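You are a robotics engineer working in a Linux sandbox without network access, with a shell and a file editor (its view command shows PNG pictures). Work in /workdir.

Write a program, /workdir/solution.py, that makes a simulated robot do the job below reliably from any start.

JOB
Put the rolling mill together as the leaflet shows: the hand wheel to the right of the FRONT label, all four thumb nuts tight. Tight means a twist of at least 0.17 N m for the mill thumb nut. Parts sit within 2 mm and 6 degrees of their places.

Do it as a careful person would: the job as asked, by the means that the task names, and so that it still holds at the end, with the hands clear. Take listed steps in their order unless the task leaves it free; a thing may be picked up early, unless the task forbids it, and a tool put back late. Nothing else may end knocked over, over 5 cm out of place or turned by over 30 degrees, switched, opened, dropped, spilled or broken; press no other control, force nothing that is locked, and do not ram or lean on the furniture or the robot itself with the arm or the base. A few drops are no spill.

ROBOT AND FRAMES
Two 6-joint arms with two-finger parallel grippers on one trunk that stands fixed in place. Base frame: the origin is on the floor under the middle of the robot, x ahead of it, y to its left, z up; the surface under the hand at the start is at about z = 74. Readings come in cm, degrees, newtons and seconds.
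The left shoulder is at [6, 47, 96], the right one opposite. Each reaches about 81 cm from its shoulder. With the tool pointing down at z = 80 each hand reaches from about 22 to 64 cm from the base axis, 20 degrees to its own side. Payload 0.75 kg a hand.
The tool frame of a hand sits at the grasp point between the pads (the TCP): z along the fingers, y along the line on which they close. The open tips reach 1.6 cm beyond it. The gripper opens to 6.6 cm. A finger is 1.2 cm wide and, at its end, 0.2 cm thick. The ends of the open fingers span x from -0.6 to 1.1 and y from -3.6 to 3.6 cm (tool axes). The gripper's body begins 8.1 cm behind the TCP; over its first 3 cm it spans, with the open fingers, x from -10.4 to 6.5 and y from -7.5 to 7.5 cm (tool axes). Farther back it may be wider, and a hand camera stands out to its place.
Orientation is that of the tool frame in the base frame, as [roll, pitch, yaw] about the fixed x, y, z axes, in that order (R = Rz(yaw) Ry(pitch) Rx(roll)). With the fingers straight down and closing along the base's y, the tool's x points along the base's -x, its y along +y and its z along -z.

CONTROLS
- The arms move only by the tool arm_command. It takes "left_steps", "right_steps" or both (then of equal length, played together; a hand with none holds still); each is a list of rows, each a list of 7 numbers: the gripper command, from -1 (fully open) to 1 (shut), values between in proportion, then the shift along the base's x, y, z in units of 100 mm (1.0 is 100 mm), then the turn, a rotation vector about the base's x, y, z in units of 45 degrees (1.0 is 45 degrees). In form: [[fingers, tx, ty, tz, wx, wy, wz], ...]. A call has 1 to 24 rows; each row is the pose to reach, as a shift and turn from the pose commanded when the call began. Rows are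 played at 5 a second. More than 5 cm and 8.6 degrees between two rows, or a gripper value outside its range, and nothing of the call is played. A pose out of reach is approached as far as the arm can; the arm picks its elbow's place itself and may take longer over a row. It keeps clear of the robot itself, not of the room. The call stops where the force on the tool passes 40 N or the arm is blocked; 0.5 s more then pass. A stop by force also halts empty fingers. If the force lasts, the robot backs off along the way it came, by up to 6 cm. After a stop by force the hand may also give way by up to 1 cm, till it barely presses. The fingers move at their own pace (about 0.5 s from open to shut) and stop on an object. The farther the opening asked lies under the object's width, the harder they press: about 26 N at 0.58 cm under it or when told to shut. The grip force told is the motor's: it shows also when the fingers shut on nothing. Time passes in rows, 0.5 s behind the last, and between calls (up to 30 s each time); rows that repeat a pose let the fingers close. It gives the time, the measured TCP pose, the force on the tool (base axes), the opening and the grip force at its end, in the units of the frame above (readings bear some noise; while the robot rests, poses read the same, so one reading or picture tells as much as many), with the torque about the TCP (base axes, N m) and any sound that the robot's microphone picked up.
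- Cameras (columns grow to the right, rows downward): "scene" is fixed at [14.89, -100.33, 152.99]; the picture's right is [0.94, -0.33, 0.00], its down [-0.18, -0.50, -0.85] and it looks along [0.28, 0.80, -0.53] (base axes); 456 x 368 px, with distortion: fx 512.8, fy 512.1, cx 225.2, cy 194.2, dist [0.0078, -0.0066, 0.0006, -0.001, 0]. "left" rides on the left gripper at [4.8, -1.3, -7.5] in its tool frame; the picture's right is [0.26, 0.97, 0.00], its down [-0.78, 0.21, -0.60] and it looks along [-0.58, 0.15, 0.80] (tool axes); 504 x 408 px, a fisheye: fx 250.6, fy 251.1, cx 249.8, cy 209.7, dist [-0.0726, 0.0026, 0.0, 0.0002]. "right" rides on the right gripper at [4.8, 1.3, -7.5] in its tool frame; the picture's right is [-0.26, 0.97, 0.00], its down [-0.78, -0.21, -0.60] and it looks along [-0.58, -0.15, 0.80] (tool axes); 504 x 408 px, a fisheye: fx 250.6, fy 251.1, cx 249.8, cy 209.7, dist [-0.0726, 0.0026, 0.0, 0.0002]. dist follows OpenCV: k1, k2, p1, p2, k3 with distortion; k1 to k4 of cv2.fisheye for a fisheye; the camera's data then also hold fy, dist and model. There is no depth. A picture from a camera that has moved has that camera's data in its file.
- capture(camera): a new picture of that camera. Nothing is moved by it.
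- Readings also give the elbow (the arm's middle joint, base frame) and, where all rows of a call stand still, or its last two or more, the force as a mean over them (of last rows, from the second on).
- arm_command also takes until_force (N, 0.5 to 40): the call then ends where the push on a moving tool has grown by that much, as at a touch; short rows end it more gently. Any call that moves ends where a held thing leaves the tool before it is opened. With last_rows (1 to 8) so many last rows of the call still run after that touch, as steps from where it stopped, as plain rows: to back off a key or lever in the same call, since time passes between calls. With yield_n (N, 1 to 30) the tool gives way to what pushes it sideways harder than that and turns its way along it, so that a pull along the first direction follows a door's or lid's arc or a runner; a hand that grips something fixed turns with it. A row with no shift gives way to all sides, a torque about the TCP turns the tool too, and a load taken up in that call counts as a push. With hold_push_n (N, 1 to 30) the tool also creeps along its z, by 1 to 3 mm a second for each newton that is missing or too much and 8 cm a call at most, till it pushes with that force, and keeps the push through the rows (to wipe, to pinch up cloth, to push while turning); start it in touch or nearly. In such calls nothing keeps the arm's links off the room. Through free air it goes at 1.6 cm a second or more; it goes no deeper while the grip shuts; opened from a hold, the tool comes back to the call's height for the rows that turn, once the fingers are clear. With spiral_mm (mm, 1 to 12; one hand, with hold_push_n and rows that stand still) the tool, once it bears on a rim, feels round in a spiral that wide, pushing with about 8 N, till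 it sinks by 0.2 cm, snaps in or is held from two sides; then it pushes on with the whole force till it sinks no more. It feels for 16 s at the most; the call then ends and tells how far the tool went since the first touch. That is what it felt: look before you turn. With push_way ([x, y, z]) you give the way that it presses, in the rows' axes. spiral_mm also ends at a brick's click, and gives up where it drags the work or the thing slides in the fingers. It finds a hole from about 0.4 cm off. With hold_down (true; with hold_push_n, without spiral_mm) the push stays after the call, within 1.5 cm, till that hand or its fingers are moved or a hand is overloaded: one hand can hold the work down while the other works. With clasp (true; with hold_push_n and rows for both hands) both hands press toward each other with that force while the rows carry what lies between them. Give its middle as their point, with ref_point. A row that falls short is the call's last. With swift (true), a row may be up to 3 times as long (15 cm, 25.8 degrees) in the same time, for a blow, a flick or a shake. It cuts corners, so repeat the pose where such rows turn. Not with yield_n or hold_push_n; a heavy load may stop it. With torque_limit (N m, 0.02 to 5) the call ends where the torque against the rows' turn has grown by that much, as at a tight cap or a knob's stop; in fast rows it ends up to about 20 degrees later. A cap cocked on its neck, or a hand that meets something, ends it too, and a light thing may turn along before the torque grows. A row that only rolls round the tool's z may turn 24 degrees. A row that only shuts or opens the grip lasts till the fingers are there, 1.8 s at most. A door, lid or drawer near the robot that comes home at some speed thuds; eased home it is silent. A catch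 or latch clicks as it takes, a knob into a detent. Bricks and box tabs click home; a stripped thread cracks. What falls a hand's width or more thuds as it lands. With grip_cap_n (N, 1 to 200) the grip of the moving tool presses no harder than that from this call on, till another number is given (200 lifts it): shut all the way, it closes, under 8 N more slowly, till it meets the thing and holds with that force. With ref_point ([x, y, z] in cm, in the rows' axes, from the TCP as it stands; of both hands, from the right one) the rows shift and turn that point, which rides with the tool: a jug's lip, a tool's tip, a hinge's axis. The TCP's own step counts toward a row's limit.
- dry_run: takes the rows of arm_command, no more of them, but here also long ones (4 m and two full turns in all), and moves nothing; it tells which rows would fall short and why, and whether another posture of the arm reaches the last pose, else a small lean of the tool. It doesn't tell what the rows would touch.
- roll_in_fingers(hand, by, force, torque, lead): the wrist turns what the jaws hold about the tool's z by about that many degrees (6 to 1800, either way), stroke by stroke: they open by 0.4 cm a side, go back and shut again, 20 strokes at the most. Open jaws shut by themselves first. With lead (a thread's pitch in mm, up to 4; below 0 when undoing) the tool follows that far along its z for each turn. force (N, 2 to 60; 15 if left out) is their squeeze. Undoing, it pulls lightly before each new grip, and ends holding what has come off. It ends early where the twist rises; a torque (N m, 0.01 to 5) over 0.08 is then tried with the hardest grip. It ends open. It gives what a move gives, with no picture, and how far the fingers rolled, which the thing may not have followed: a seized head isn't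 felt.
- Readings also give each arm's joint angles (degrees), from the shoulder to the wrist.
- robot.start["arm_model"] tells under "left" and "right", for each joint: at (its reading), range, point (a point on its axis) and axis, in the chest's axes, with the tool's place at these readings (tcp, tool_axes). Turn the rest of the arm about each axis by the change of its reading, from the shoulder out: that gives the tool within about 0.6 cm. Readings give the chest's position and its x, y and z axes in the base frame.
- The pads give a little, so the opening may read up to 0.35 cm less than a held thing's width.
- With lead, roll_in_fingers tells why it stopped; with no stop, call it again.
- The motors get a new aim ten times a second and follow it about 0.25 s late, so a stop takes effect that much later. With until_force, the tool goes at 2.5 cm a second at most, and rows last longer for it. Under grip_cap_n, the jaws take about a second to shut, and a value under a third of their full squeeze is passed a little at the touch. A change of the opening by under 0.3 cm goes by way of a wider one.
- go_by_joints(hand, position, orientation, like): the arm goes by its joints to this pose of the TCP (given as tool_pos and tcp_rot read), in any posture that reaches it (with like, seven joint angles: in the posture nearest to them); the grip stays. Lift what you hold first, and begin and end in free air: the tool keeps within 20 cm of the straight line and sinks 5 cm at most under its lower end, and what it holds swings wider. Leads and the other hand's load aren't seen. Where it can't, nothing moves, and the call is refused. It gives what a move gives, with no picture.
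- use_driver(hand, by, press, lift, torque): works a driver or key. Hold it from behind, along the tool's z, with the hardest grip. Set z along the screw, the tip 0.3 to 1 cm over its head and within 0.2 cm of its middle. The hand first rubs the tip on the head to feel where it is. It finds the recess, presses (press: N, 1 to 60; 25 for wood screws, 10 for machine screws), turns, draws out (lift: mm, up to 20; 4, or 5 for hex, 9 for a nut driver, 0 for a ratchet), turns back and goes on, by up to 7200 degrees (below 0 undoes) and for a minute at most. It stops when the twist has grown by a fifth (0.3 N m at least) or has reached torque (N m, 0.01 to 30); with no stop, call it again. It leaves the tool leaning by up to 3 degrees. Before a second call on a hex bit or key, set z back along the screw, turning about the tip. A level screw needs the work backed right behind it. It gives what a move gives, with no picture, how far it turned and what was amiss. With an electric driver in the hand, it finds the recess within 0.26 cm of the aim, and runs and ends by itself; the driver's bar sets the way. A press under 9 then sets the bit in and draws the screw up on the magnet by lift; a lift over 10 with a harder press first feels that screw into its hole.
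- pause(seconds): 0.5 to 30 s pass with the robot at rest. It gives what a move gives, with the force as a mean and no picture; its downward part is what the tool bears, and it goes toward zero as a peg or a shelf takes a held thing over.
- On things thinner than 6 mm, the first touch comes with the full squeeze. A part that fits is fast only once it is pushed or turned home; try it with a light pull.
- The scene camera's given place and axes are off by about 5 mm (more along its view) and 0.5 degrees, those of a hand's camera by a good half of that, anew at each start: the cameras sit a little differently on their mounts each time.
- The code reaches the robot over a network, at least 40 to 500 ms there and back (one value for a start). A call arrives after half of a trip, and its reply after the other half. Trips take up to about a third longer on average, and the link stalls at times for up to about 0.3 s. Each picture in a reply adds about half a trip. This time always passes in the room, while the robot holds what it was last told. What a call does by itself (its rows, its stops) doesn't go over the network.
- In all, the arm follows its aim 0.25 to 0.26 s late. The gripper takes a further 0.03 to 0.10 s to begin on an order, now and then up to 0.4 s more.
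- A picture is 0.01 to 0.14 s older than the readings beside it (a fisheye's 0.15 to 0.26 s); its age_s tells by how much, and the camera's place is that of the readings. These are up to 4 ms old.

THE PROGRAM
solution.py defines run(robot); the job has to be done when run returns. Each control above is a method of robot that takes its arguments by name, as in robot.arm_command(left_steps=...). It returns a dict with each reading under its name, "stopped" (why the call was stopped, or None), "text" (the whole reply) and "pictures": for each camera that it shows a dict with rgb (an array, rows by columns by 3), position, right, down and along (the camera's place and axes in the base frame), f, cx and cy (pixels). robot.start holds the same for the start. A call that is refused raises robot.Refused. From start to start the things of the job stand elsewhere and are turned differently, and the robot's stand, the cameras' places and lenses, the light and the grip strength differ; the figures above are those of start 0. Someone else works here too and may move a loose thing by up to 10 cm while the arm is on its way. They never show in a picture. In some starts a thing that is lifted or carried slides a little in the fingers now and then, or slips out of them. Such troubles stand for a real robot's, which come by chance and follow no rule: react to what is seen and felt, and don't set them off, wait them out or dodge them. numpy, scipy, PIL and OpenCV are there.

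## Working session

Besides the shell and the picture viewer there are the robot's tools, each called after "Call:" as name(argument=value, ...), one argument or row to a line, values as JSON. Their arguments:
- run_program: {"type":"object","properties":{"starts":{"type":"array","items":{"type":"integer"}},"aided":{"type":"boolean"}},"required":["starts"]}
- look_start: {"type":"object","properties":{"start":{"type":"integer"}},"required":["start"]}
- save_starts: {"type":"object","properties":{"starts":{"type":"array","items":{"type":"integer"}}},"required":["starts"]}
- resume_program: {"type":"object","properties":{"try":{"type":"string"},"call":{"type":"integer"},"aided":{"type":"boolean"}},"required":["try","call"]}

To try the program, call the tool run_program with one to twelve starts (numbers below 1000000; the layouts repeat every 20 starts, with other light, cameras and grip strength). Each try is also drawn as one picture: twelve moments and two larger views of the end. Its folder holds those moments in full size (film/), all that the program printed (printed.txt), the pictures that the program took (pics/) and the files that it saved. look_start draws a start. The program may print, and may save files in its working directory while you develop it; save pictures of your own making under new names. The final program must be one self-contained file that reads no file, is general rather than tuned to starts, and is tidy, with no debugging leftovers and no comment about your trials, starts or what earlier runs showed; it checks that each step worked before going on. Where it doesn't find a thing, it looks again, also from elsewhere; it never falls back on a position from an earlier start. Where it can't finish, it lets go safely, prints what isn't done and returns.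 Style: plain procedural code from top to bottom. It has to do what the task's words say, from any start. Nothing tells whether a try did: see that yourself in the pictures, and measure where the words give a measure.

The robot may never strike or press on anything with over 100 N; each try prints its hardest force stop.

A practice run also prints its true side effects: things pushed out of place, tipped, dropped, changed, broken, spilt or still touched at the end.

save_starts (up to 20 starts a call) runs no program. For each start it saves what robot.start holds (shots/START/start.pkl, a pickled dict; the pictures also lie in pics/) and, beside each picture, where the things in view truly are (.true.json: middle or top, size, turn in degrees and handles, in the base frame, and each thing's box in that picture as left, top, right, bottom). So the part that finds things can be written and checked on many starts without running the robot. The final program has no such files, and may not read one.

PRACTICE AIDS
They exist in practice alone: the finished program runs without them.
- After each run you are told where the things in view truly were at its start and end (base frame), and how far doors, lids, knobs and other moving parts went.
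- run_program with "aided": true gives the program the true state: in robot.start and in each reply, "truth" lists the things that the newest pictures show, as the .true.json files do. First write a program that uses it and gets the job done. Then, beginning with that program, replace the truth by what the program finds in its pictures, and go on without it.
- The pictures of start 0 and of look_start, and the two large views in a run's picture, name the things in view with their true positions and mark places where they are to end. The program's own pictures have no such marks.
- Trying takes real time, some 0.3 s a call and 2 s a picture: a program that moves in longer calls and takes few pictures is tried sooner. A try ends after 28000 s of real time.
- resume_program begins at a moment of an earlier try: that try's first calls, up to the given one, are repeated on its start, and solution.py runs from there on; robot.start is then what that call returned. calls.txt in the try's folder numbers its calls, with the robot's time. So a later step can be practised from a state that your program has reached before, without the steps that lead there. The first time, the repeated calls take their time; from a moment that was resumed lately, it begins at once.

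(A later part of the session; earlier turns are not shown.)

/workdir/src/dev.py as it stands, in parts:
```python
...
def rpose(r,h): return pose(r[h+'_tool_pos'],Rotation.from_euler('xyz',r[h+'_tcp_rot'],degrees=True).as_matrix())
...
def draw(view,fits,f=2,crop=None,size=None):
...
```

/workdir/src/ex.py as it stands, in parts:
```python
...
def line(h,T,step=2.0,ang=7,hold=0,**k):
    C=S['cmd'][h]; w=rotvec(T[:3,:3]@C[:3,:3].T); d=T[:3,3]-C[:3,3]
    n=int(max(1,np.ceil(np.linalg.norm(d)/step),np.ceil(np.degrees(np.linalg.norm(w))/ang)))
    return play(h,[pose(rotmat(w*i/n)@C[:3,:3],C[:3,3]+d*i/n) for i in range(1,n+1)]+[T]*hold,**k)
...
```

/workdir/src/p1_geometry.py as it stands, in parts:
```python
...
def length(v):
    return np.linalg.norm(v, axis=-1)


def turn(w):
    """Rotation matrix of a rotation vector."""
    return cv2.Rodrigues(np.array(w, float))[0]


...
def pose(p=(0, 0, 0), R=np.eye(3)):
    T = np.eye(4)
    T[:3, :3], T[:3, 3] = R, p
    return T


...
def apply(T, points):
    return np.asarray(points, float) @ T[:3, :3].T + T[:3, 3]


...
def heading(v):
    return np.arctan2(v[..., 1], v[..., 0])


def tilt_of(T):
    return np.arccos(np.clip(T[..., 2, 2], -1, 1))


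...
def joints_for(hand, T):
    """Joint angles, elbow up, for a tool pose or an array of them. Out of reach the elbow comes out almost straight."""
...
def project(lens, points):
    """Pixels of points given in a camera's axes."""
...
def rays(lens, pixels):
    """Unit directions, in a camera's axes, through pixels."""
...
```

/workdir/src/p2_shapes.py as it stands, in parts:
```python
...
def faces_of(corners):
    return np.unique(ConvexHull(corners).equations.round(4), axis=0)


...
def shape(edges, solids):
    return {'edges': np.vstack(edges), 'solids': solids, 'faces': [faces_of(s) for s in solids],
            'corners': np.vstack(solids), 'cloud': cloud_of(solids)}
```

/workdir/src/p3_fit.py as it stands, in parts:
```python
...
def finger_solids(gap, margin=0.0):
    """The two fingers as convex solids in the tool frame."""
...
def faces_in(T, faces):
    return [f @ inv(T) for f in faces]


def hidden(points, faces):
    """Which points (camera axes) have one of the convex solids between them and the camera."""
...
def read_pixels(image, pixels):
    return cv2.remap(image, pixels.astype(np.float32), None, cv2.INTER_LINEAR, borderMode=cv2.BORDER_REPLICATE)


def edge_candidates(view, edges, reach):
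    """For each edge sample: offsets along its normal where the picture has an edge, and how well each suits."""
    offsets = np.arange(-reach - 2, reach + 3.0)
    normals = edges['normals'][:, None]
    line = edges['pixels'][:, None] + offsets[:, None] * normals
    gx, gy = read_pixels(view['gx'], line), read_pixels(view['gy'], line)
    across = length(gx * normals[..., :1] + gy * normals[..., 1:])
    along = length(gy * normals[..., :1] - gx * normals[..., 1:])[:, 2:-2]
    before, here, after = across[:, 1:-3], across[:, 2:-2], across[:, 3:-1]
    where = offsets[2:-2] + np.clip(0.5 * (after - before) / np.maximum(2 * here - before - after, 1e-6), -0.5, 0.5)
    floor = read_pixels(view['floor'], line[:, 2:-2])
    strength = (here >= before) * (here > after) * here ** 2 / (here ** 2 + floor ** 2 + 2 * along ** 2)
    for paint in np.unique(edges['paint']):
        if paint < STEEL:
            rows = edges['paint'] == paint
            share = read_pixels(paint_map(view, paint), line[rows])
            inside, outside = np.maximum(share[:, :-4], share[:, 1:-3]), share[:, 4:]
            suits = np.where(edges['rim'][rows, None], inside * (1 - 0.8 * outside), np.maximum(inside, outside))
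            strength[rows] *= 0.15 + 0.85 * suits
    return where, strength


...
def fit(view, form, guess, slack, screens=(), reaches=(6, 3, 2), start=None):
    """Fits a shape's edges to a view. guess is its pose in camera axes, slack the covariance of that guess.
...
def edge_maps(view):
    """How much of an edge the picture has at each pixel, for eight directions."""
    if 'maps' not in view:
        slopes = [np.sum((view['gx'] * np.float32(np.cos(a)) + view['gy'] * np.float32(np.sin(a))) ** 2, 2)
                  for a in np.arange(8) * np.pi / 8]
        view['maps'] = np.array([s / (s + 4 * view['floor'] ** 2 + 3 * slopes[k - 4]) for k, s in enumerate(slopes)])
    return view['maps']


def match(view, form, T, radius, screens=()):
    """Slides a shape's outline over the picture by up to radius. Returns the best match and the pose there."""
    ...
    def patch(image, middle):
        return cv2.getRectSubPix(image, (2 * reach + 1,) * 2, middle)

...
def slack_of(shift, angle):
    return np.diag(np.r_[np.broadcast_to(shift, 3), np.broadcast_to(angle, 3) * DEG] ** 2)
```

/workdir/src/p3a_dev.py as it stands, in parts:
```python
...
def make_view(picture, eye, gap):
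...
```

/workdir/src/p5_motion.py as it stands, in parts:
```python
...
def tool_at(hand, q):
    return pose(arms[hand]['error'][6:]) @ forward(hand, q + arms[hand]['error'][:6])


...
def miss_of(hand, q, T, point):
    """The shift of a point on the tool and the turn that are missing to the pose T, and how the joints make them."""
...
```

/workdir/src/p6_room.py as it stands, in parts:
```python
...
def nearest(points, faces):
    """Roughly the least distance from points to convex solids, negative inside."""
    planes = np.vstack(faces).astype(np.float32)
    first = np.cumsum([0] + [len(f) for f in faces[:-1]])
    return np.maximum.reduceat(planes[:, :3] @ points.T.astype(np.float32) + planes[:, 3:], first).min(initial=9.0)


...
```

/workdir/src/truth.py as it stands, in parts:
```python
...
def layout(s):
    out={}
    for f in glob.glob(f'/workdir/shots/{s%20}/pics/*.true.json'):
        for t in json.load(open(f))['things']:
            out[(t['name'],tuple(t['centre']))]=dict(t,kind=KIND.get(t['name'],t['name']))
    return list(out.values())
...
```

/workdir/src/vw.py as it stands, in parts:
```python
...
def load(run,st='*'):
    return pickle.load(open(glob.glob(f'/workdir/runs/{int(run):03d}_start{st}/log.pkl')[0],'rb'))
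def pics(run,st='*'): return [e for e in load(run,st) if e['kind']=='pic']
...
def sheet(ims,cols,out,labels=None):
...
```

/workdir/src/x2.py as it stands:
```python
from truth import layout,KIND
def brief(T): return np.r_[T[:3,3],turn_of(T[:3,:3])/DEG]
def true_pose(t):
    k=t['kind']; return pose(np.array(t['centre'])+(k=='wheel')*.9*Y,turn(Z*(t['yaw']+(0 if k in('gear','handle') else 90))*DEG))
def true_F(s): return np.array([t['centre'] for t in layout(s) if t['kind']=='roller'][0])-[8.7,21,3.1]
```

View /workdir/v/a.png

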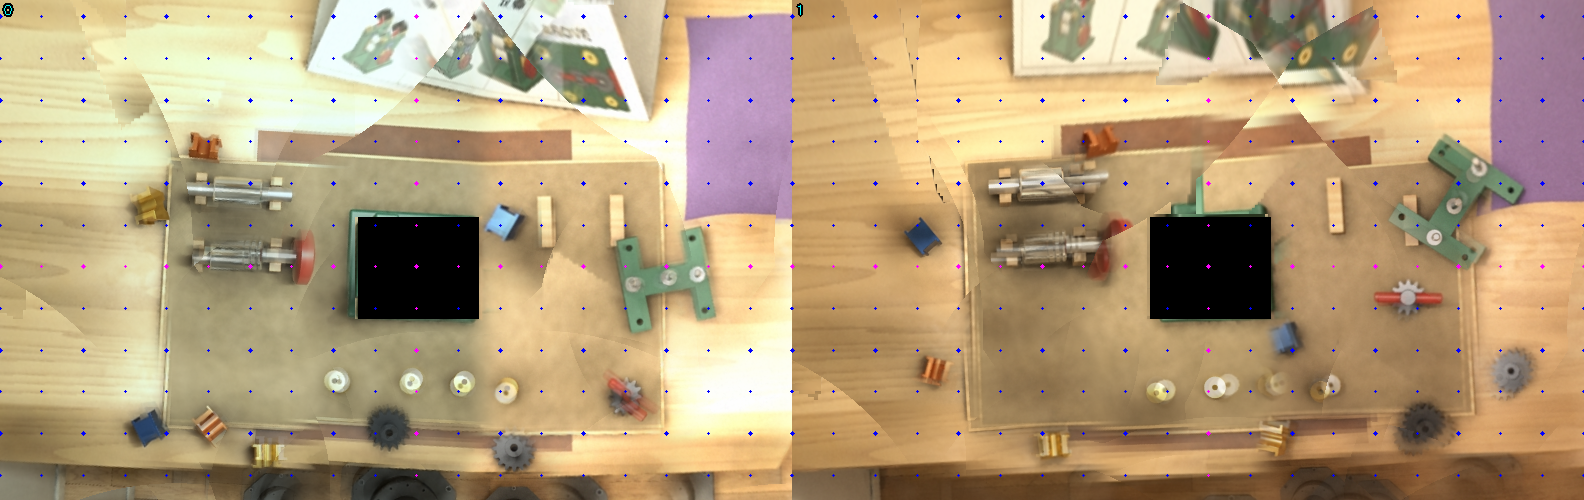

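```bash
cd /workdir/src
cat > p7_sight.py <<'E'


# ---------------------------------------------------------------- seeing where things are

def camera_of(view):
    return tool_at(view['hand'], view['q']) @ arms[view['hand']]['eye']


def screens_in(view, things):
    back = inv(camera_of(view))
    return [f for thing in things for f in faces_in(back @ thing['pose'], SHAPES[thing['kind']]['faces'])]


def locate(view, kind, guess, slack, radius=0.0, others=()):
    """Fits a part that lies within radius of a guessed pose, perhaps behind other things."""
    camera, form, screens = camera_of(view), SHAPES[kind], screens_in(view, others)
    seen = inv(camera) @ guess
    start = match(view, form, seen, radius, screens)[1] if radius else seen
    large = radius > 1 and length(form['corners']).max() > 5
    result = fit(view, form, seen, slack, screens, (12, 7, 4, 3, 2) if large else (6, 4, 3, 2), start)
    DRAW.append((view, result))  # dev
    return {**result, 'pose': camera @ result['pose']}


def calibrate_arms(sightings, mill):
    """Finds the arms' errors and the pose of the frame, which stands level on the board, from views of it."""
    spread = np.tile(np.r_[np.array([0.7, 0.5, 0.5, 2, 2, 2]) * DEG, 0.5, 0.5, 0.5], 2)
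    for _ in range(4):
        rows = [np.eye(18, 21) / spread[:, None]]
        wanted = [-np.r_[arms['left']['error'], arms['right']['error']] / spread]
        for hand, q, seen, slack in sightings:
            miss, rates = miss_of(hand, q, mill @ inv(seen), seen[:3, 3])
            J = np.zeros((6, 21))
            J[:, np.arange(9) + 9 * (hand == 'right')], J[:, 18:] = np.c_[rates, np.eye(6, 3)], -np.eye(6)[:, [0, 1, 5]]
            W = np.linalg.inv(np.linalg.cholesky(slack + slack_of(0.06, 0.12))) @ np.kron(np.eye(2), mill[:3, :3].T)
            W = W / (1 + np.sum((W @ miss) ** 2) / 12) ** 0.25
            rows.append(W @ J)
            wanted.append(W @ miss)
        step = np.linalg.lstsq(np.vstack(rows), np.concatenate(wanted), rcond=None)[0]
        arms['left']['error'], arms['right']['error'] = arms['left']['error'] + step[:9], arms['right']['error'] + step[9:18]
        mill = pose(mill[:3, 3] + [*step[18:20], 0], turn(Z * step[20]) @ mill[:3, :3])
    state['residual'] = np.std(np.concatenate(wanted))  # dev
    return mill
E
echo "DRAW=__import__('collections').deque(maxlen=40)" >> p3a_dev.py
echo "p1_geometry p2_shapes p2c_parts p3a_dev p3_fit p4_eye p5_motion p6_room p7_sight x2" > order.txt
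cat > t9.py <<'E'
from dev import *
exec(open('x2.py').read())
STARTS=(100,101,103,104,107,109,110,111,134,117,118,122)
CAL=pickle.load(open('cal14.pkl','rb'))
def mk(p):
    h=p['h']; v=make_view(p['pic'],arms[h]['eye'],p['r'][h+'_finger_gap']); v.update(hand=h,q=joints_for(h,rpose(p['r'],h))); return v
if __name__=='__main__':
  out={}; col=[]
  for s in STARTS:
    P=pics(14,s)
    for h in SIDE: arms[h]={'error':np.zeros(9),'eye':CAL[s]['arms'][h]['eye']}
    V=[mk(p) for p in P if p['tag']=='survey']; M=pose(true_F(s)); S=[]
    for v in [V[i] for i in (4,13,2,11,3,12,5,14,6,15,7,16,8,17,1,10)]:
        r=locate(v,'frame',M,slack_of(1.5,4),2.4)
        if r['score']>.35 and r['count']>40:
            S.append((v['hand'],v['q'],inv(tool_at(v['hand'],v['q']))@r['pose'],r['slack'])); M=calibrate_arms(S,M)
    fr=[dict(kind='frame',pose=M)]; found=[]; dz=[]
    for p in P:
        if p['tag'][0]!='close': continue
        t=min(layout(s),key=lambda t:length(true_pose(t)[:3,3]-p['tag'][2])); k=t['kind']; G=M@pose(-true_F(s))@true_pose(t); tl=t['tilt']*(k not in('wheel','roller'))
        if tl>60: continue
        r=locate(mk(p),k,G,slack_of(.7,(tl+1,tl+1,4)),1.5,fr); found.append((k,r['pose'],r['score'],tl,(r['pose']-G)[:3,3]))
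    print(s,len(S),round(state['residual'],2),(arms['left']['error'][:6]/DEG).round(1),M[:2,3])
    out[s]=dict(arms={h:dict(a) for h,a in arms.items()},mill=M,found=found)
  pickle.dump(out,open('cal14.pkl','wb'))
  for k in SHAPES:
    F=[f for s in out for f in out[s]['found'] if f[0]==k and f[3]<3]
    if F: D=np.array([f[4] for f in F]); print(k,len(F),np.percentile([f[2] for f in F],[0,10,50]),np.median(D,0),D.std(0),np.array([f[2] for s in out for f in out[s]['found'] if f[0]==k and f[3]>=3]))
E
time python t9.py
```

```text
100 16 0.88 [-0.1 -0.   0.6  1.2  0.3  0.6] [53.59  2.53]
101 15 1.0 [ 0.2  0.   0.4 -0.8 -1.9 -0.4] [54.16  3.23]
103 16 0.87 [-0.1  0.1  0.3  0.3 -0.3 -0.6] [54.06  2.86]
104 12 0.93 [ 0.1  0.3  0.   0.5 -1.   2.7] [49.21  7.69]
107 15 0.71 [-0.2  0.2  0.2 -0.   0.5 -2. ] [54.37  3.11]
109 15 0.81 [-0.   0.5 -0.1 -3.   1.8  3. ] [53.91  3.92]
110 15 0.64 [ 0.4  0.1  0.2 -0.2 -0.5  1.4] [53.64  2.7 ]
111 14 1.13 [-0.5  0.  -0.1  2.4  1.   0.2] [48.51  2.51]
134 16 0.83 [ 0.8  0.1  0.3 -1.7 -2.4  1.2] [54.32  2.77]
117 13 0.92 [-1.  -0.1  0.1  3.5 -0.8 -1.3] [49.19  2.73]
118 13 0.75 [-0.4  0.   0.5  0.9  1.6  0.5] [48.24  3.08]
122 15 0.71 [ 0.4  0.4  0.  -3.6  2.1  0.1] [58.36  8.96]
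bronze 18 [0.35 0.36 0.43] [-0.11  0.08  0.04] [0.09 0.11 0.06] [0.26 0.37 0.41 0.38 0.6 ]
wheel 12 [0.51 0.55 0.58] [-0.09  0.1  -0.07] [0.1  0.07 0.06] []
double 13 [0.43 0.46 0.59] [-0.1   0.06  0.13] [0.08 0.11 0.1 ] [0.37 0.35 0.62 0.24 0.43 0.52 0.47]
roller 12 [0.38 0.52 0.6 ] [-0.11  0.1   0.03] [0.05 0.05 0.09] []
cap 18 [0.56 0.6  0.66] [-0.09  0.04 -0.01] [0.06 0.08 0.06] [0.52 0.69 0.79 0.65 0.58 0.6 ]
yoke 5 [0.7  0.7  0.72] [-0.14 -0.15  0.25] [0.06 0.04 0.05] [0.71 0.68 0.76 0.75 0.72 0.8  0.76]
nut 48 [0.42 0.49 0.64] [-0.08  0.01  0.08] [0.06 0.1  0.11] []
gear 14 [0.49 0.5  0.57] [-0.11 -0.13  0.04] [0.06 0.06 0.08] [0.55 0.55 0.54 0.57 0.52 0.57 0.55 0.55 0.57 0.46]
handle 11 [0.5  0.56 0.6 ] [-0.11 -0.07  0.08] [0.07 0.04 0.07] [0.48]
real	1m9.170s
user	0m58.476s
sys	0m2.422s
```

```bash
cd /workdir/src && cat > t11.py <<'E'
from t9 import *
D={}; rng=np.random.default_rng(0)
for s in STARTS:
    C=CAL[s]; arms.update(C['arms']); things=[dict(kind='frame',pose=C['mill'])]+[dict(kind=f[0],pose=f[1]) for f in C['found']]
    P=[p for p in pics(14,s) if p['tag']!='finger']
    for h in SIDE:
        got=[]
        for p in P:
            if p['h']!=h: continue
            v=dict(hand=h,q=joints_for(h,rpose(p['r'],h))); Cm=camera_of(v)
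            px=np.stack(np.meshgrid(np.arange(4,500,4),np.arange(4,404,4)),-1).reshape(-1,2); px=px[length(px-[250,210])<235]
            R=rays(p['pic'],px); Wd=R@Cm[:3,:3].T; t=(74-Cm[2,3])/np.minimum(Wd[:,2],-.01); W=apply(inv(C['mill']),Cm[:3,3]+t[:,None]*Wd)
            ok=(W[:,0]>-23)&(W[:,0]<17)&(abs(W[:,1])<42)&~((W[:,0]>3)&(W[:,1]<-31))&(t<45)&~hidden(R*30,faces_in(inv(arms[h]['eye']),[faces_of(x) for x in finger_solids(6.6,0.2)]))
            px,L,W=px[ok],(R*t[:,None])[ok],W[ok]; c=cv2.GaussianBlur(p['pic']['rgb'].astype(np.float32),(0,0),.7)[px[:,1],px[:,0]]
            H=np.array([hidden(L,screens_in(v,[th])) for th in things]); n=H.sum(0); med=np.median(c[:,1])
            for th,m in zip(things,H): got.append((th['kind'],c[m&(n==1)],med))
            b=(n==0)&(W[:,0]>-18)&(W[:,0]<12)&(abs(W[:,1])<29)
            got+=[('board',c[b][::6],med),('table',c[(n==0)&~b][::6],med)]
        ref=np.median(np.log(np.vstack([g[1] for g in got if g[0]=='board'])+8),0)
        if h=='left' or s<104: print(s,h,np.exp(ref).round(),np.diff(-ref),np.percentile([g[2] for g in got],[0,50,100]).round())
        for k,c,med in got:
            l=np.log(c+8)-ref; D.setdefault(k,[]).append(np.c_[l[:,0]-l[:,1],l[:,1]-l[:,2],l[:,1],c.max(1)])
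pickle.dump(D,open('col.pkl','wb'))
ims=[]
for ax in (1,2):
  for k in D:
    A=np.vstack(D[k]); H=np.histogram2d(-A[:,ax],A[:,0],(130,130),((-1.6,1),(-1,1.6)) if ax==1 else ((-1,1.6),(-1,1.6)))[0]; im=np.dstack([(255*(H/H.max())**.35).astype(np.uint8)]*3)
    im[5::25,::2,2]=255 if ax==1 else im[5::25,::2,2]; im[::2,::25,2]=255; im[80 if ax==1 else 50,:,0]=255; im[:,50,0]=255
    if ax==2: im[::25,::2,2]=255
    ims.append(im)
sheet(ims,12,'a.png',list(D)*2)
E
time python t11.py
```

```text
100 left [192. 169. 133.] [0.13 0.24] [116. 165. 219.]
100 right [248. 212. 166.] [0.16 0.24] [131. 206. 248.]
101 left [183. 157. 125.] [0.15 0.23] [106. 151. 183.]
101 right [249. 221. 176.] [0.12 0.23] [155. 214. 254.]
103 left [197. 167. 128.] [0.17 0.26] [136. 159. 188.]
103 right [252. 228. 175.] [0.1  0.26] [150. 215. 254.]
104 left [188. 179. 140.] [0.05 0.24] [140. 166. 190.]
107 left [166. 142. 113.] [0.16 0.23] [110. 136. 177.]
109 left [175. 155. 122.] [0.12 0.24] [ 98. 147. 189.]
110 left [197. 174. 141.] [0.12 0.21] [133. 170. 200.]
111 left [198. 169. 127.] [0.16 0.28] [120. 159. 218.]
134 left [206. 169. 125.] [0.2 0.3] [135. 161. 205.]
117 left [178. 153. 114.] [0.16 0.29] [107. 148. 190.]
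118 left [203. 178. 145.] [0.13 0.21] [140. 165. 220.]
122 left [182. 154. 110.] [0.16 0.34] [118. 147. 176.]
real	0m43.751s
user	1m5.340s
sys	0m0.623s
```

View /workdir/v/a.png

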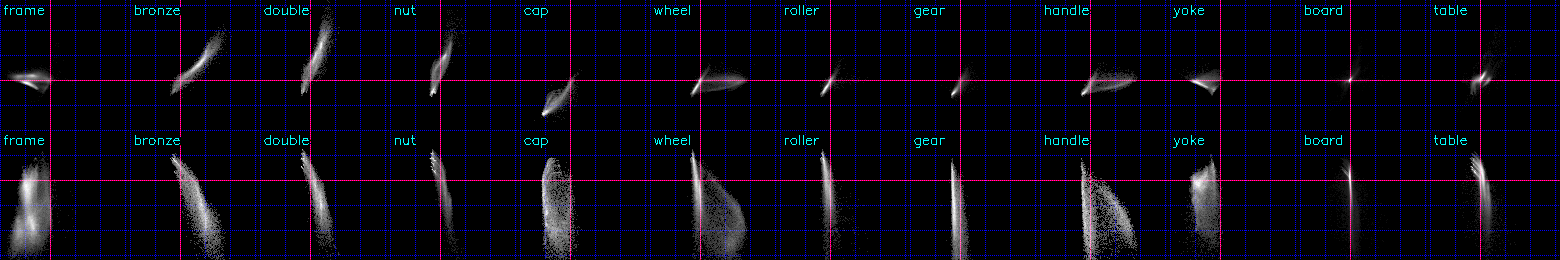

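```bash
cd /workdir/src && sed -i "s/ref=np.median(np.log(np.vstack(\[g\[1\] for g in got if g\[0\]=='board'\])+8),0)/B=np.vstack([g[1] for g in got if g[0]=='board']); U=np.log(B[B[:,0]<max(235,np.percentile(B[:,0],8))]+8); ref=np.median(U-U[:,1:2],0)+np.log(np.median(B[:,1])+8)/" t11.py && python t11.py | grep right && python - <<'E'
from vw import *
D=pickle.load(open('col.pkl','rb')); ims=[]
for ax,ay,rx,ry,ks in ((0,1,(-.8,1.1),(-.9,1.3),('bronze','table','cap')),(0,1,(-.8,1.1),(-.9,1.3),('double','table','gear')),(0,1,(-.8,1.1),(-.9,1.3),('handle','yoke','nut')),(1,2,(-.7,1.2),(-1.6,.6),('nut','table','gear'))):
    ch=[]
    for k in ks:
        A=np.vstack(D[k]); H=np.histogram2d(-A[:,ay],A[:,ax],(220,190),((-ry[1],-ry[0]),rx))[0]; ch.append((255*(H/H.max())**.4).astype(np.uint8))
    im=cv2.resize(np.dstack(ch),None,fx=2,fy=2)
    for x in np.arange(-2,2,.2):
        i=int(round((x-rx[0])*200)); j=int(round((ry[1]-x)*200))
        if 0<=i<380: im[::(6 if abs(x)>.01 else 2),i]=200
        if 0<=j<440: im[j,::(6 if abs(x)>.01 else 2)]=200
    ims.append(im)
sheet(ims,4,'a.png')
E
```

```text
100 right [252. 212. 163.] [0.18 0.26] [131. 206. 248.]
101 right [255. 221. 173.] [0.14 0.24] [155. 214. 254.]
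103 right [257. 228. 172.] [0.12 0.28] [150. 215. 254.]
```

View /workdir/v/a.png

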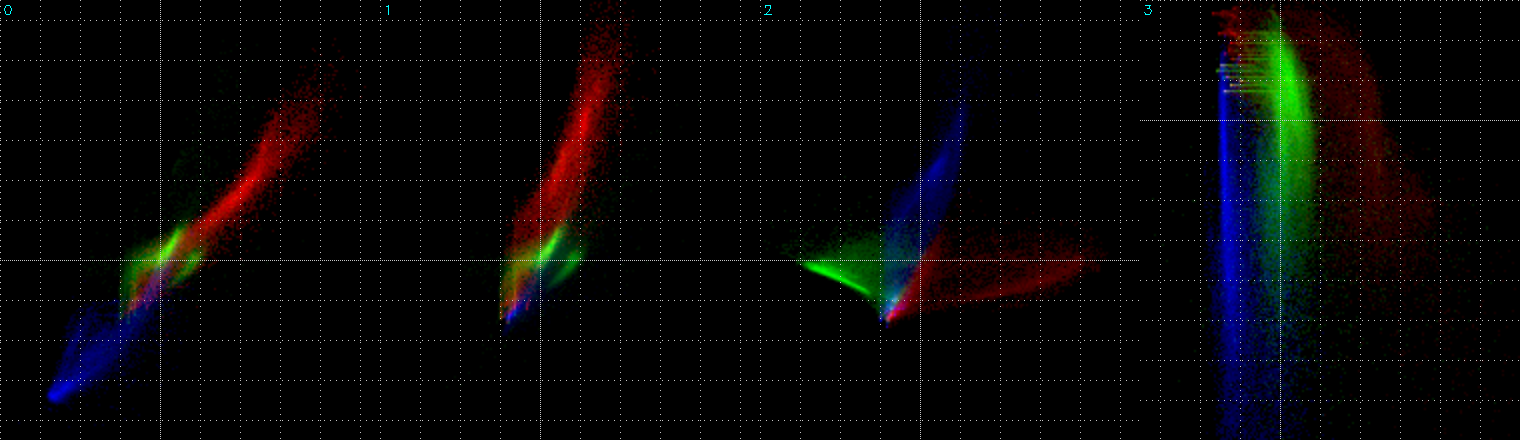

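```bash
cd /workdir/src && cat > p3a_view.py <<'E'


# ---------------------------------------------------------------- pictures
# A view is a picture with its slopes, and with the hand's joint angles at the time.

OPPONENT = np.float32([[0.3, 0.5, 0.2], [0.9, -0.9, 0], [0.4, 0.4, -0.8]])
BOARD_TINT = (0.15, 0.26)


def make_view(hand, picture, q, gap):
    eye = arms[hand]['eye']
    lens = {key: picture[key] for key in ('f', 'fy', 'cx', 'cy', 'dist', 'model')}
    if 'clear' not in arms[hand]:
        rows, columns = np.indices(picture['rgb'].shape[:2])
        clear = np.hypot(columns - lens['cx'], rows - lens['cy']) < 246
        clear &= rays(lens, np.dstack([columns, rows])) @ eye[2, :3] > 0.08
        arms[hand]['clear'] = np.pad(clear[3:-3, 3:-3], 3)
    soft = cv2.GaussianBlur(picture['rgb'].astype(np.float32), (0, 0), 0.7)
    channels = cv2.transform(soft, OPPONENT)
    gx, gy = (cv2.Sobel(channels, -1, dx, 1 - dx).round().astype(np.int16) for dx in (1, 0))
    return {'hand': hand, 'q': q, 'lens': lens, 'rgb': soft.astype(np.uint8), 'gx': gx, 'gy': gy, 'paints': {},
            'floor': 12 + 0.12 * channels[..., 0], 'clear': arms[hand]['clear'],
            'fingers': faces_in(inv(eye), [faces_of(solid) for solid in finger_solids(gap, 0.08)])}


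def tint_of(rgb):
    """Red over green and green over blue, as logarithms."""
    return -np.diff(np.log(rgb.astype(np.float32) + 8))


def paint_map(view, paint, glints=True):
    """How well each pixel suits a paint, from 0 to 255. Polished metal may also glint white."""
    if (paint, glints) not in view['paints']:
        a, b = np.moveaxis(tint_of(view['rgb']) - np.float32(arms[view['hand']]['tint']), 2, 0)
        white = (view['rgb'][..., 2] - np.float32(228)) / 250
        tests = {GREEN: (-0.21 - a, b - a - 0.02, b + 0.3), BLUE: (-0.52 - a - b, -0.3 - b, -0.15 - a),
                 BRONZE: (a - 0.2, b - 0.08, b - a + 0.3, 1.1 * a + 0.12 - b), BRASS: (b - 0.21, b - 1.2 * a - 0.1),
                 RED: (a - 0.22, a - b - 0.27), IRON: (-0.14 - b, b + 0.42, 0.17 - abs(a + 0.13), -white)}
        suits = np.minimum.reduce(tests[paint])
        if glints and paint in (BRONZE, BRASS, IRON):
            suits = np.maximum(suits, white)
        view['paints'][paint, glints] = np.clip(128 + 1800 * suits, 0, 255).astype(np.uint8)
    return view['paints'][paint, glints]
DRAW=__import__('collections').deque(maxlen=1)  # dev


E
python - <<'E'
s=open('p3_fit.py').read()
s=s.replace("share = read_pixels(paint_map(view, paint), line[rows])","share = read_pixels(paint_map(view, paint), line[rows]) / 255")
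s=s.replace("""        view['maps'] = np.array([s / (s + 4 * view['floor'] ** 2 + 3 * slopes[k - 4]) for k, s in enumerate(slopes)])
""","""        view['maps'] = [(255 * s / (s + 4 * view['floor'] ** 2 + 3 * slopes[k - 4])).astype(np.uint8)
                        for k, s in enumerate(slopes)]
""")
s=s.replace("""        slopes = [np.sum((view['gx'] * np.float32(np.cos(a)) + view['gy'] * np.float32(np.sin(a))) ** 2, 2)
                  for a in np.arange(8) * np.pi / 8]
""","""        gx, gy = view['gx'].astype(np.float32), view['gy'].astype(np.float32)
        xx, xy, yy = (cv2.transform(product, np.ones((1, 3))) for product in (gx * gx, gx * gy, gy * gy))
        angles = np.arange(8, dtype=np.float32) * np.pi / 8
        slopes = [abs(c * c * xx + 2 * c * s * xy + s * s * yy) for c, s in zip(np.cos(angles), np.sin(angles))]
""")
s=s.replace("return cv2.getRectSubPix(image, (2 * reach + 1,) * 2, middle)","return cv2.getRectSubPix(image, (2 * reach + 1,) * 2, middle, patchType=cv2.CV_32F) / 255")
open('p3_fit.py','w').write(s)
E
echo "p1_geometry p2_shapes p2c_parts p3a_view p3_fit p4_eye p5_motion p6_room p7_sight p8_find x2" > order.txt
cat > p8_find.py <<'E'


# ---------------------------------------------------------------- finding the parts

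COUNTS = {'frame': 1, 'wheel': 1, 'roller': 1, 'yoke': 1, 'handle': 1, 'gear': 2, 'cap': 2, 'bronze': 2, 'double': 2, 'nut': 4}
# For each kind: its telltale paint, the height over the table and the spread at which that shows, and where on it.
SIGNS = {'frame': (GREEN, 2.0, 4.0, 0), 'wheel': (RED, 4.0, 1.0, -7), 'roller': (IRON, 4.0, 1.5, 0),
         'yoke': (GREEN, 2.0, 3.5, 0), 'handle': (RED, 4.0, 1.8, 0), 'gear': (IRON, 1.5, 1.5, 0),
         'cap': (BLUE, 2.0, 1.0, 0), 'bronze': (BRONZE, 1.4, 1.0, 0), 'double': (BRASS, 2.0, 1.0, 0),
         'nut': (BRASS, 1.6, 0.8, 0)}
# The turn about its upright axis, in degrees, after which a part looks the same again.
PERIODS = {'frame': 180, 'wheel': 360, 'roller': 180, 'yoke': 180, 'handle': 180, 'gear': 22.5, 'cap': 180,
           'bronze': 180, 'double': 180, 'nut': 15}
BLOCKS = ('bronze', 'double', 'cap')
ROLLERS = ('wheel', 'roller')
FALLEN = [turn(w * DEG) for w in (90 * X, 90 * Y, 180 * X)]
BENCH = np.stack(np.meshgrid(np.arange(20, 80, 0.4), np.arange(-50, 66, 0.4), indexing='ij'), -1)


def shown(view, points, others=()):
    """Pixels of points in a view, and how well it shows them: not at all if hidden, the better the nearer."""
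    seen = apply(inv(camera_of(view)), points)
    pixels = project(view['lens'], seen)
    column, row = np.clip(pixels.round().astype(int), 0, np.array(view['clear'].shape[::-1]) - 1).T
    worth = view['clear'][row, column] * (length(seen) < 48) * np.minimum(22 / length(seen), 1.5) ** 3
    worth[worth > 0] *= ~hidden(seen[worth > 0], view['fingers'] + screens_in(view, others))
    return pixels, worth


def spots_of(views, kind, others):
    """Places on the bench where the views agree on a part's paint, the likeliest first."""
    paint, height, spread, _ = SIGNS[kind]
    points = np.insert(BENCH, 2, TABLE + height, 2)
    votes, total = 0, 0.15
    for view in views:
        if 'worth' not in view:
            coarse = np.insert(BENCH[1::3, 1::3], 2, TABLE + 2, 2)
            worth = shown(view, coarse.reshape(-1, 3), others)[1].reshape(coarse.shape[:2])
            view['worth'] = cv2.resize(worth, BENCH.shape[1::-1])
        pixels = project(view['lens'], apply(inv(camera_of(view)), points))
        votes, total = votes + view['worth'] * read_pixels(paint_map(view, paint, False), pixels), total + view['worth']
    votes = cv2.GaussianBlur(votes / total / 255, (0, 0), spread / 0.4)
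    reach = np.minimum(*(length(BENCH - SHOULDER[hand][:2]) for hand in SIDE))
    peaks = (votes == cv2.dilate(votes, np.ones((11, 11)))) & (votes > 0.04) & (reach < 77)
    return points[peaks][np.argsort(-votes[peaks])]


def stances(kind, fallen=False):
    """The ways in which a part may lie, as rotations."""
    step = 7.5 if kind == 'gear' else 15
    leans = [np.eye(3)] + [turn(20 * DEG * w) for w in (X, -X, Y, -Y) if kind in BLOCKS]
    if not fallen:
        return [turn(Z * yaw * DEG) @ R for R in leans for yaw in np.arange(0, PERIODS[kind], step)]
    return [turn(Z * yaw * DEG) @ R for R in FALLEN[:2 if kind == 'double' else 3]
            for yaw in np.arange(0, PERIODS[kind] if kind == 'double' or R[2, 2] < -0.5 else 360, 15)]


def refine_over(views, kind, T, slack, others):
    """Fits a part to several views in turn. Returns its pose and how well they bear it out."""
    scores = []
    for view in views + views:
        camera = camera_of(view)
        result = fit(view, SHAPES[kind], inv(camera) @ T, slack, screens_in(view, others),
                     (5, 3, 2) if len(scores) < len(views) else (2,))
        T, slack = camera @ result['pose'], result['slack'] + slack_of(0.1, 0.5)
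        scores.append(result['score'])
    return np.mean(scores[len(views):]), T


def recognise(views, kind, spot, rotations, others):
    """The best pose of a part at a spot, out of the given rotations, and its score."""
    around = spot + 1.5 * SIGNS[kind][2] * np.array([X, -X, Y, -Y, 0 * Z])
    worth = [np.prod(shown(view, around, others)[1] + 0.02) for view in views]
    views = [views[k] for k in np.argsort(worth)[::-1][:3] if worth[k] >= 1e-4 * max(worth)]
    camera, screens, tries = camera_of(views[0]), screens_in(views[0], others), []
    for R in rotations:
        height = SIGNS[kind][1] if kind in ROLLERS else 0.6 - (SHAPES[kind]['corners'] @ R[2]).min()
        guess = pose((*spot[:2], TABLE + height), R) @ pose(-SIGNS[kind][3] * Y)
        score, seen = match(views[0], SHAPES[kind], inv(camera) @ guess, 0.5 + 0.6 * SIGNS[kind][2], screens)
        ray = camera[:3, :3] @ seen[:3, 3]
        tries.append((score, pose(camera[:3, 3] + ray * (guess[2, 3] - camera[2, 3]) / ray[2], R)))
    tries = sorted(tries, key=lambda t: -t[0])[:2 + len(tries) // 20]
    return max((refine_over(views, kind, T, slack_of(0.6, 10), others) for _, T in tries), key=lambda t: t[0])


def overlap(a, b):
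    """Whether two parts would take up the same room."""
    return any(nearest(apply(inv(p['pose']) @ q['pose'], SHAPES[q['kind']]['cloud']), SHAPES[p['kind']]['faces']) < -0.3
               for p, q in ((a, b), (b, a)))
E
cat > t12.py <<'E'
from t9 import *
R={}
for s in eval(sys.argv[1]):
    C=CAL[s]; arms.update(C['arms']); M=C['mill']; fr=[dict(kind='frame',pose=M)]
    for h in SIDE: arms[h]['tint']=BOARD_TINT
    V=[mk(p) for p in pics(14,s) if p['tag']=='survey']; t0=time.time()
    ring_=apply(M,[(x,y,0) for x in np.arange(-17,12,1.5) for y in (-14,-12,-10,10,12)])
    for h in SIDE:
        c=[]
        for v in V:
            if v['hand']==h: px,w=shown(v,ring_,fr); c.append(read_pixels(v['rgb'],px[None])[0][w>0])
        c=np.vstack(c); arms[h]['tint']=np.median(tint_of(c[c[:,0]<=max(240,np.percentile(c[:,0],15))]),0)
    L=layout(s)
    for k in list(COUNTS)[1:]:
        t1=time.time(); tr=[(t,M@pose(-true_F(s))@true_pose(t)) for t in L if t['kind']==k]
        for n,sp in enumerate(spots_of(V,k,fr)[:COUNTS[k]+(4 if k in('nut','roller','gear') else 2)]):
            sc,T=recognise(V,k,sp,stances(k),fr); s2,T2=recognise(V,k,sp,stances(k,True),fr) if k in BLOCKS else (0,T)
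            t,G=min(tr,key=lambda a:length((a[1]-T)[:3,3])); d=length((G-T)[:3,3]); yaw=((heading(T[:,0])-heading(G[:,0]))/DEG+PERIODS[k]/2)%PERIODS[k]-PERIODS[k]/2
            R.setdefault(k,[]).append((s,n,sc,s2,d,yaw,tilt_of(T)/DEG,t['tilt'],time.time()-t1)); t1=time.time()
pickle.dump(R,open(sys.argv[2],'wb'))
E
cat > t13.py <<'E'
from vw import *
A=pickle.load(open('r1.pkl','rb')); B=pickle.load(open('r2.pkl','rb'))
for k in A:
    R=np.array(A[k]+B[k]); ok=R[:,4]<1; T=R[ok]
    print(k,ok.sum(),'rank',T[:,1].max(),'true',np.sort(T[:,2])[:4],np.median(T[:,2]).round(2),'false',np.sort(np.maximum(R[~ok,2],R[~ok,3]))[-3:],'d',T[:,4].max().round(2),'time',(R[:,8].sum()/12).round(1))
    for r in T:
        if k not in('wheel','roller') and (r[3]>r[2]-.04 or (abs(r[5])>6 and k!='nut') or abs(r[6]-r[7])>7): print('    ',r[:8])
E
export OMP_NUM_THREADS=1 OPENBLAS_NUM_THREADS=1; time (python t12.py "STARTS[:6]" r1.pkl & python t12.py "STARTS[6:]" r2.pkl; wait); python t13.py
```

```text
Traceback (most recent call last):
  File "/workdir/src/t12.py", line 6, in <module>
    V=[mk(p) for p in pics(14,s) if p['tag']=='survey']; t0=time.time()
       ~~^^^
  File "/workdir/src/t9.py", line 6, in mk
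    h=p['h']; v=make_view(p['pic'],arms[h]['eye'],p['r'][h+'_finger_gap']); v.update(hand=h,q=joints_for(h,rpose(p['r'],h))); return v
                ~~~~~~~~~^^^^^^^^^^^^^^^^^^^^^^^^^^^^^^^^^^^^^^^^^^^^^^^^^
TypeError: make_view() missing 1 required positional argument: 'gap'
Traceback (most recent call last):
  File "/workdir/src/t12.py", line 6, in <module>
    V=[mk(p) for p in pics(14,s) if p['tag']=='survey']; t0=time.time()
       ~~^^^
  File "/workdir/src/t9.py", line 6, in mk
    h=p['h']; v=make_view(p['pic'],arms[h]['eye'],p['r'][h+'_finger_gap']); v.update(hand=h,q=joints_for(h,rpose(p['r'],h))); return v
                ~~~~~~~~~^^^^^^^^^^^^^^^^^^^^^^^^^^^^^^^^^^^^^^^^^^^^^^^^^
TypeError: make_view() missing 1 required positional argument: 'gap'

real	0m1.899s
user	0m2.131s
sys	0m0.258s
Traceback (most recent call last):
  File "/workdir/src/t13.py", line 2, in <module>
    A=pickle.load(open('r1.pkl','rb')); B=pickle.load(open('r2.pkl','rb'))
                  ~~~~^^^^^^^^^^^^^^^
FileNotFoundError: [Errno 2] No such file or directory: 'r1.pkl'
```

```bash
cd /workdir/src && python - <<'E'
s=open('t9.py').read().split('\n')
s[5]="    h=p['h']; return make_view(h,p['pic'],joints_for(h,rpose(p['r'],h)),p['r'][h+'_finger_gap'])"
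open('t9.py','w').write('\n'.join(s))
E
export OMP_NUM_THREADS=1 OPENBLAS_NUM_THREADS=1; time (python t12.py "STARTS[:6]" r1.pkl & python t12.py "STARTS[6:]" r2.pkl 2>/dev/null; wait); python t13.py
```

```text
wheel 12 rank 0.0 true [0.29 0.41 0.44 0.44] 0.47 false [0.23 0.23 0.28] d 0.67 time 1.9
roller 2 rank 4.0 true [0.29 0.54] 0.42 false [0.28 0.3  0.35] d 0.16 time 1.2
yoke 11 rank 1.0 true [0.44 0.47 0.61 0.62] 0.65 false [0.18 0.27 0.28] d 0.33 time 1.1
handle 12 rank 1.0 true [0.4  0.43 0.48 0.49] 0.53 false [0.11 0.11 0.12] d 0.45 time 0.9
     [101.     1.     0.4    0.     0.45  -0.38   5.3   18.  ]
gear 24 rank 1.0 true [0.23 0.29 0.29 0.31] 0.4 false [0.12 0.12 0.15] d 0.38 time 1.2
cap 24 rank 1.0 true [0.26 0.3  0.32 0.36] 0.5 false [0.05 0.05] d 0.29 time 3.7
     [104.     0.     0.32   0.24   0.26   1.87  16.61   0.  ]
     [110.     1.     0.3    0.23   0.15   1.33   7.94   0.  ]
bronze 24 rank 1.0 true [0.36 0.37 0.38 0.43] 0.49 false [0.14 0.15 0.19] d 0.5 time 7.1
     [111.     1.     0.37   0.28   0.2   -0.26   9.64   0.  ]
     [117.     0.     0.43   0.42   0.5    0.77   4.36   0.  ]
double 21 rank 1.0 true [0.19 0.27 0.38 0.42] 0.48 false [0.38 0.4  0.46] d 0.82 time 5.2
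     [101.     1.     0.27   0.26   0.5   -5.85   8.94  14.  ]
     [118.     1.     0.19   0.59   0.82  -0.25  23.66  90.  ]
nut 48 rank 7.0 true [0.36 0.41 0.42 0.44] 0.58 false [0.21 0.24 0.24] d 0.52 time 0.6
     [100.     3.     0.62   0.     0.14  -6.67   7.7    0.  ]
     [100.     5.     0.44   0.     0.33  -1.17  11.71   0.  ]
     [101.     5.     0.57   0.     0.12  -7.16   9.15   0.  ]
     [103.     4.     0.54   0.     0.11   2.48   7.1    0.  ]
     [109.     4.     0.5    0.     0.12  -3.13   9.31   0.  ]
     [109.     5.     0.56   0.     0.08  -6.47   7.79   0.  ]
     [111.     4.     0.48   0.     0.1   -1.6    9.83   0.  ]
     [111.     7.     0.41   0.     0.21  -7.33  11.2    0.  ]
     [122.     4.     0.36   0.     0.04  -6.58   8.11   0.  ]
real	2m24.152s
user	4m14.096s
sys	0m1.551s
```

```bash
cd /workdir/src && python - <<'E'
from vw import *
A=pickle.load(open('r1.pkl','rb')); B=pickle.load(open('r2.pkl','rb'))
for k in ('yoke','double','gear','cap','wheel'):
    R=np.array(A[k]+B[k])
    for r in R:
        if (r[4]>=1 and r[4]<4) or (r[4]<1 and r[2]<.31): print(k,r[:8])
print([r[0] for r in A['yoke']+B['yoke'] if r[4]<1])
E
cat > t14.py <<'E'
from t9 import *
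ims=[];lab=[]
for s,k,n in eval(sys.argv[1]):
    C=CAL[s]; arms.update(C['arms']); M=C['mill']; fr=[dict(kind='frame',pose=M)]
    for h in SIDE: arms[h]['tint']=BOARD_TINT
    V=[mk(p) for p in pics(14,s) if p['tag']=='survey']
    sp=spots_of(V,k,fr)[n]; D=[]; f0=fit
    def fit(v,*a): r=f0(v,*a); D.append(v); return r
    sc,T=recognise(V,k,sp,stances(k),fr); fit=f0
    for v in D[-3:]: r=locate(v,k,T,slack_of(.05,.5),0,fr); ims.append(draw(v,[r],crop=15,size=170)); lab.append('%d %.2f'%(s,r['score']))
sheet(ims,9,'a.png',lab)
E
python t14.py "[(104,'cap',0),(110,'cap',1),(101,'double',1),(117,'bronze',0),(101,'handle',1),(122,'yoke',0)]"
```

```text
double [101.     0.     0.14   0.4    1.21  -5.06  18.76  90.  ]
double [101.     1.     0.27   0.26   0.5   -5.85   8.94  14.  ]
double [110.     1.     0.14   0.46   1.01  89.64  18.53  90.  ]
double [118.     1.     0.19   0.59   0.82  -0.25  23.66  90.  ]
gear [100.     0.     0.29   0.     0.36   0.23  12.54  13.  ]
gear [111.     0.     0.23   0.     0.33   0.5    0.52   0.  ]
gear [111.     1.     0.29   0.     0.24  -0.73   8.82  10.  ]
cap [103.     1.     0.26   0.13   0.15   0.61  24.02  26.  ]
cap [110.     1.     0.3    0.23   0.15   1.33   7.94   0.  ]
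wheel [117.     0.     0.29   0.     0.51  -3.59  12.07  11.  ]
[100, 101, 103, 104, 107, 109, 111, 134, 117, 118, 122]Traceback (most recent call last):
  File "/workdir/src/t14.py", line 11, in <module>
    sheet(ims,9,'a.png',lab)
    ~~~~~^^^^^^^^^^^^^^^^^^^
  File "/workdir/src/vw.py", line 8, in sheet
    H=max(i.shape[0] for i in ims); W=max(i.shape[1] for i in ims)
ValueError: max() iterable argument is empty
```

View /workdir/v/a.png

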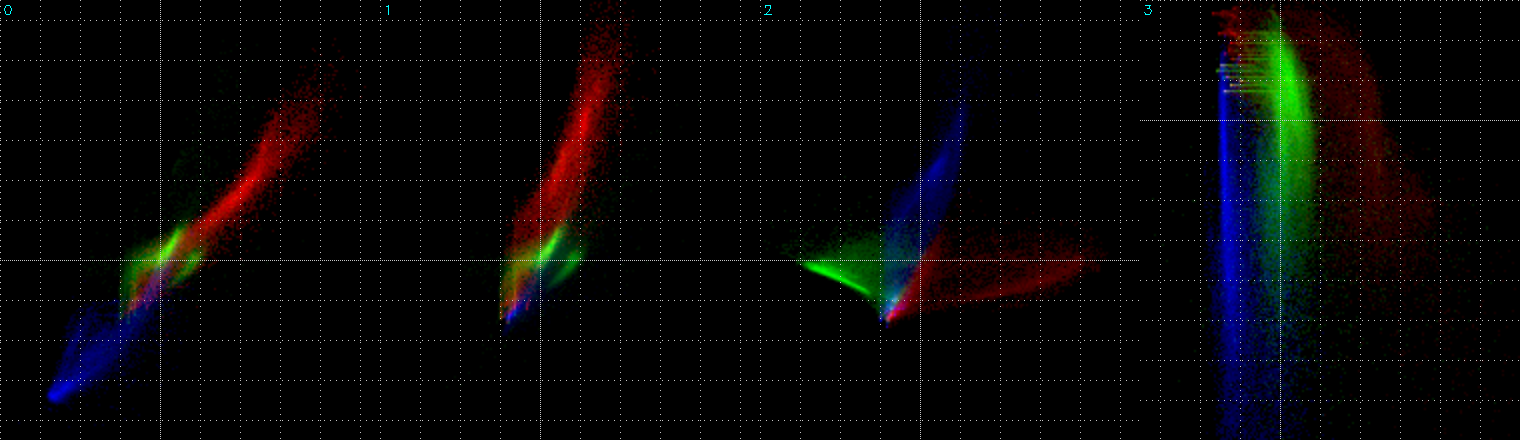

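```bash
cd /workdir/src && sed -i 's/^from t9 import \*/from t9 import *\nimport dev/; s/    def fit(v,\*a): r=f0(v,\*a); D.append(v); return r/    dev.fit=lambda v,*a:(D.append(v),f0(v,*a))[1]/; s/; fit=f0/; dev.fit=f0; print(sp,brief(T))/' t14.py && python t14.py "[(104,'cap',0),(110,'cap',1),(101,'double',1),(117,'bronze',0),(111,'gear',0),(110,'yoke',0)]"
```

```text
[54.8 -3.6 76. ] [ 54.8   -3.61  75.85  -1.3  -23.48 149.37]
[43.6 -8.8 76. ] [43.62 -8.76 76.08  1.53 -8.58 75.92]
[33.2  7.2 76. ] [ 32.73   6.86  75.92   1.86  15.12 171.07]
[27.2 24.  75.4] [26.97 23.72 75.1  -2.54  3.28 12.68]
[ 60.8 -16.   75.5] [ 60.76 -16.07  75.47  -0.05  -0.54  20.76]
[53.2  2.  76. ] [54.18  2.8  76.    1.19  1.66 13.52]
```

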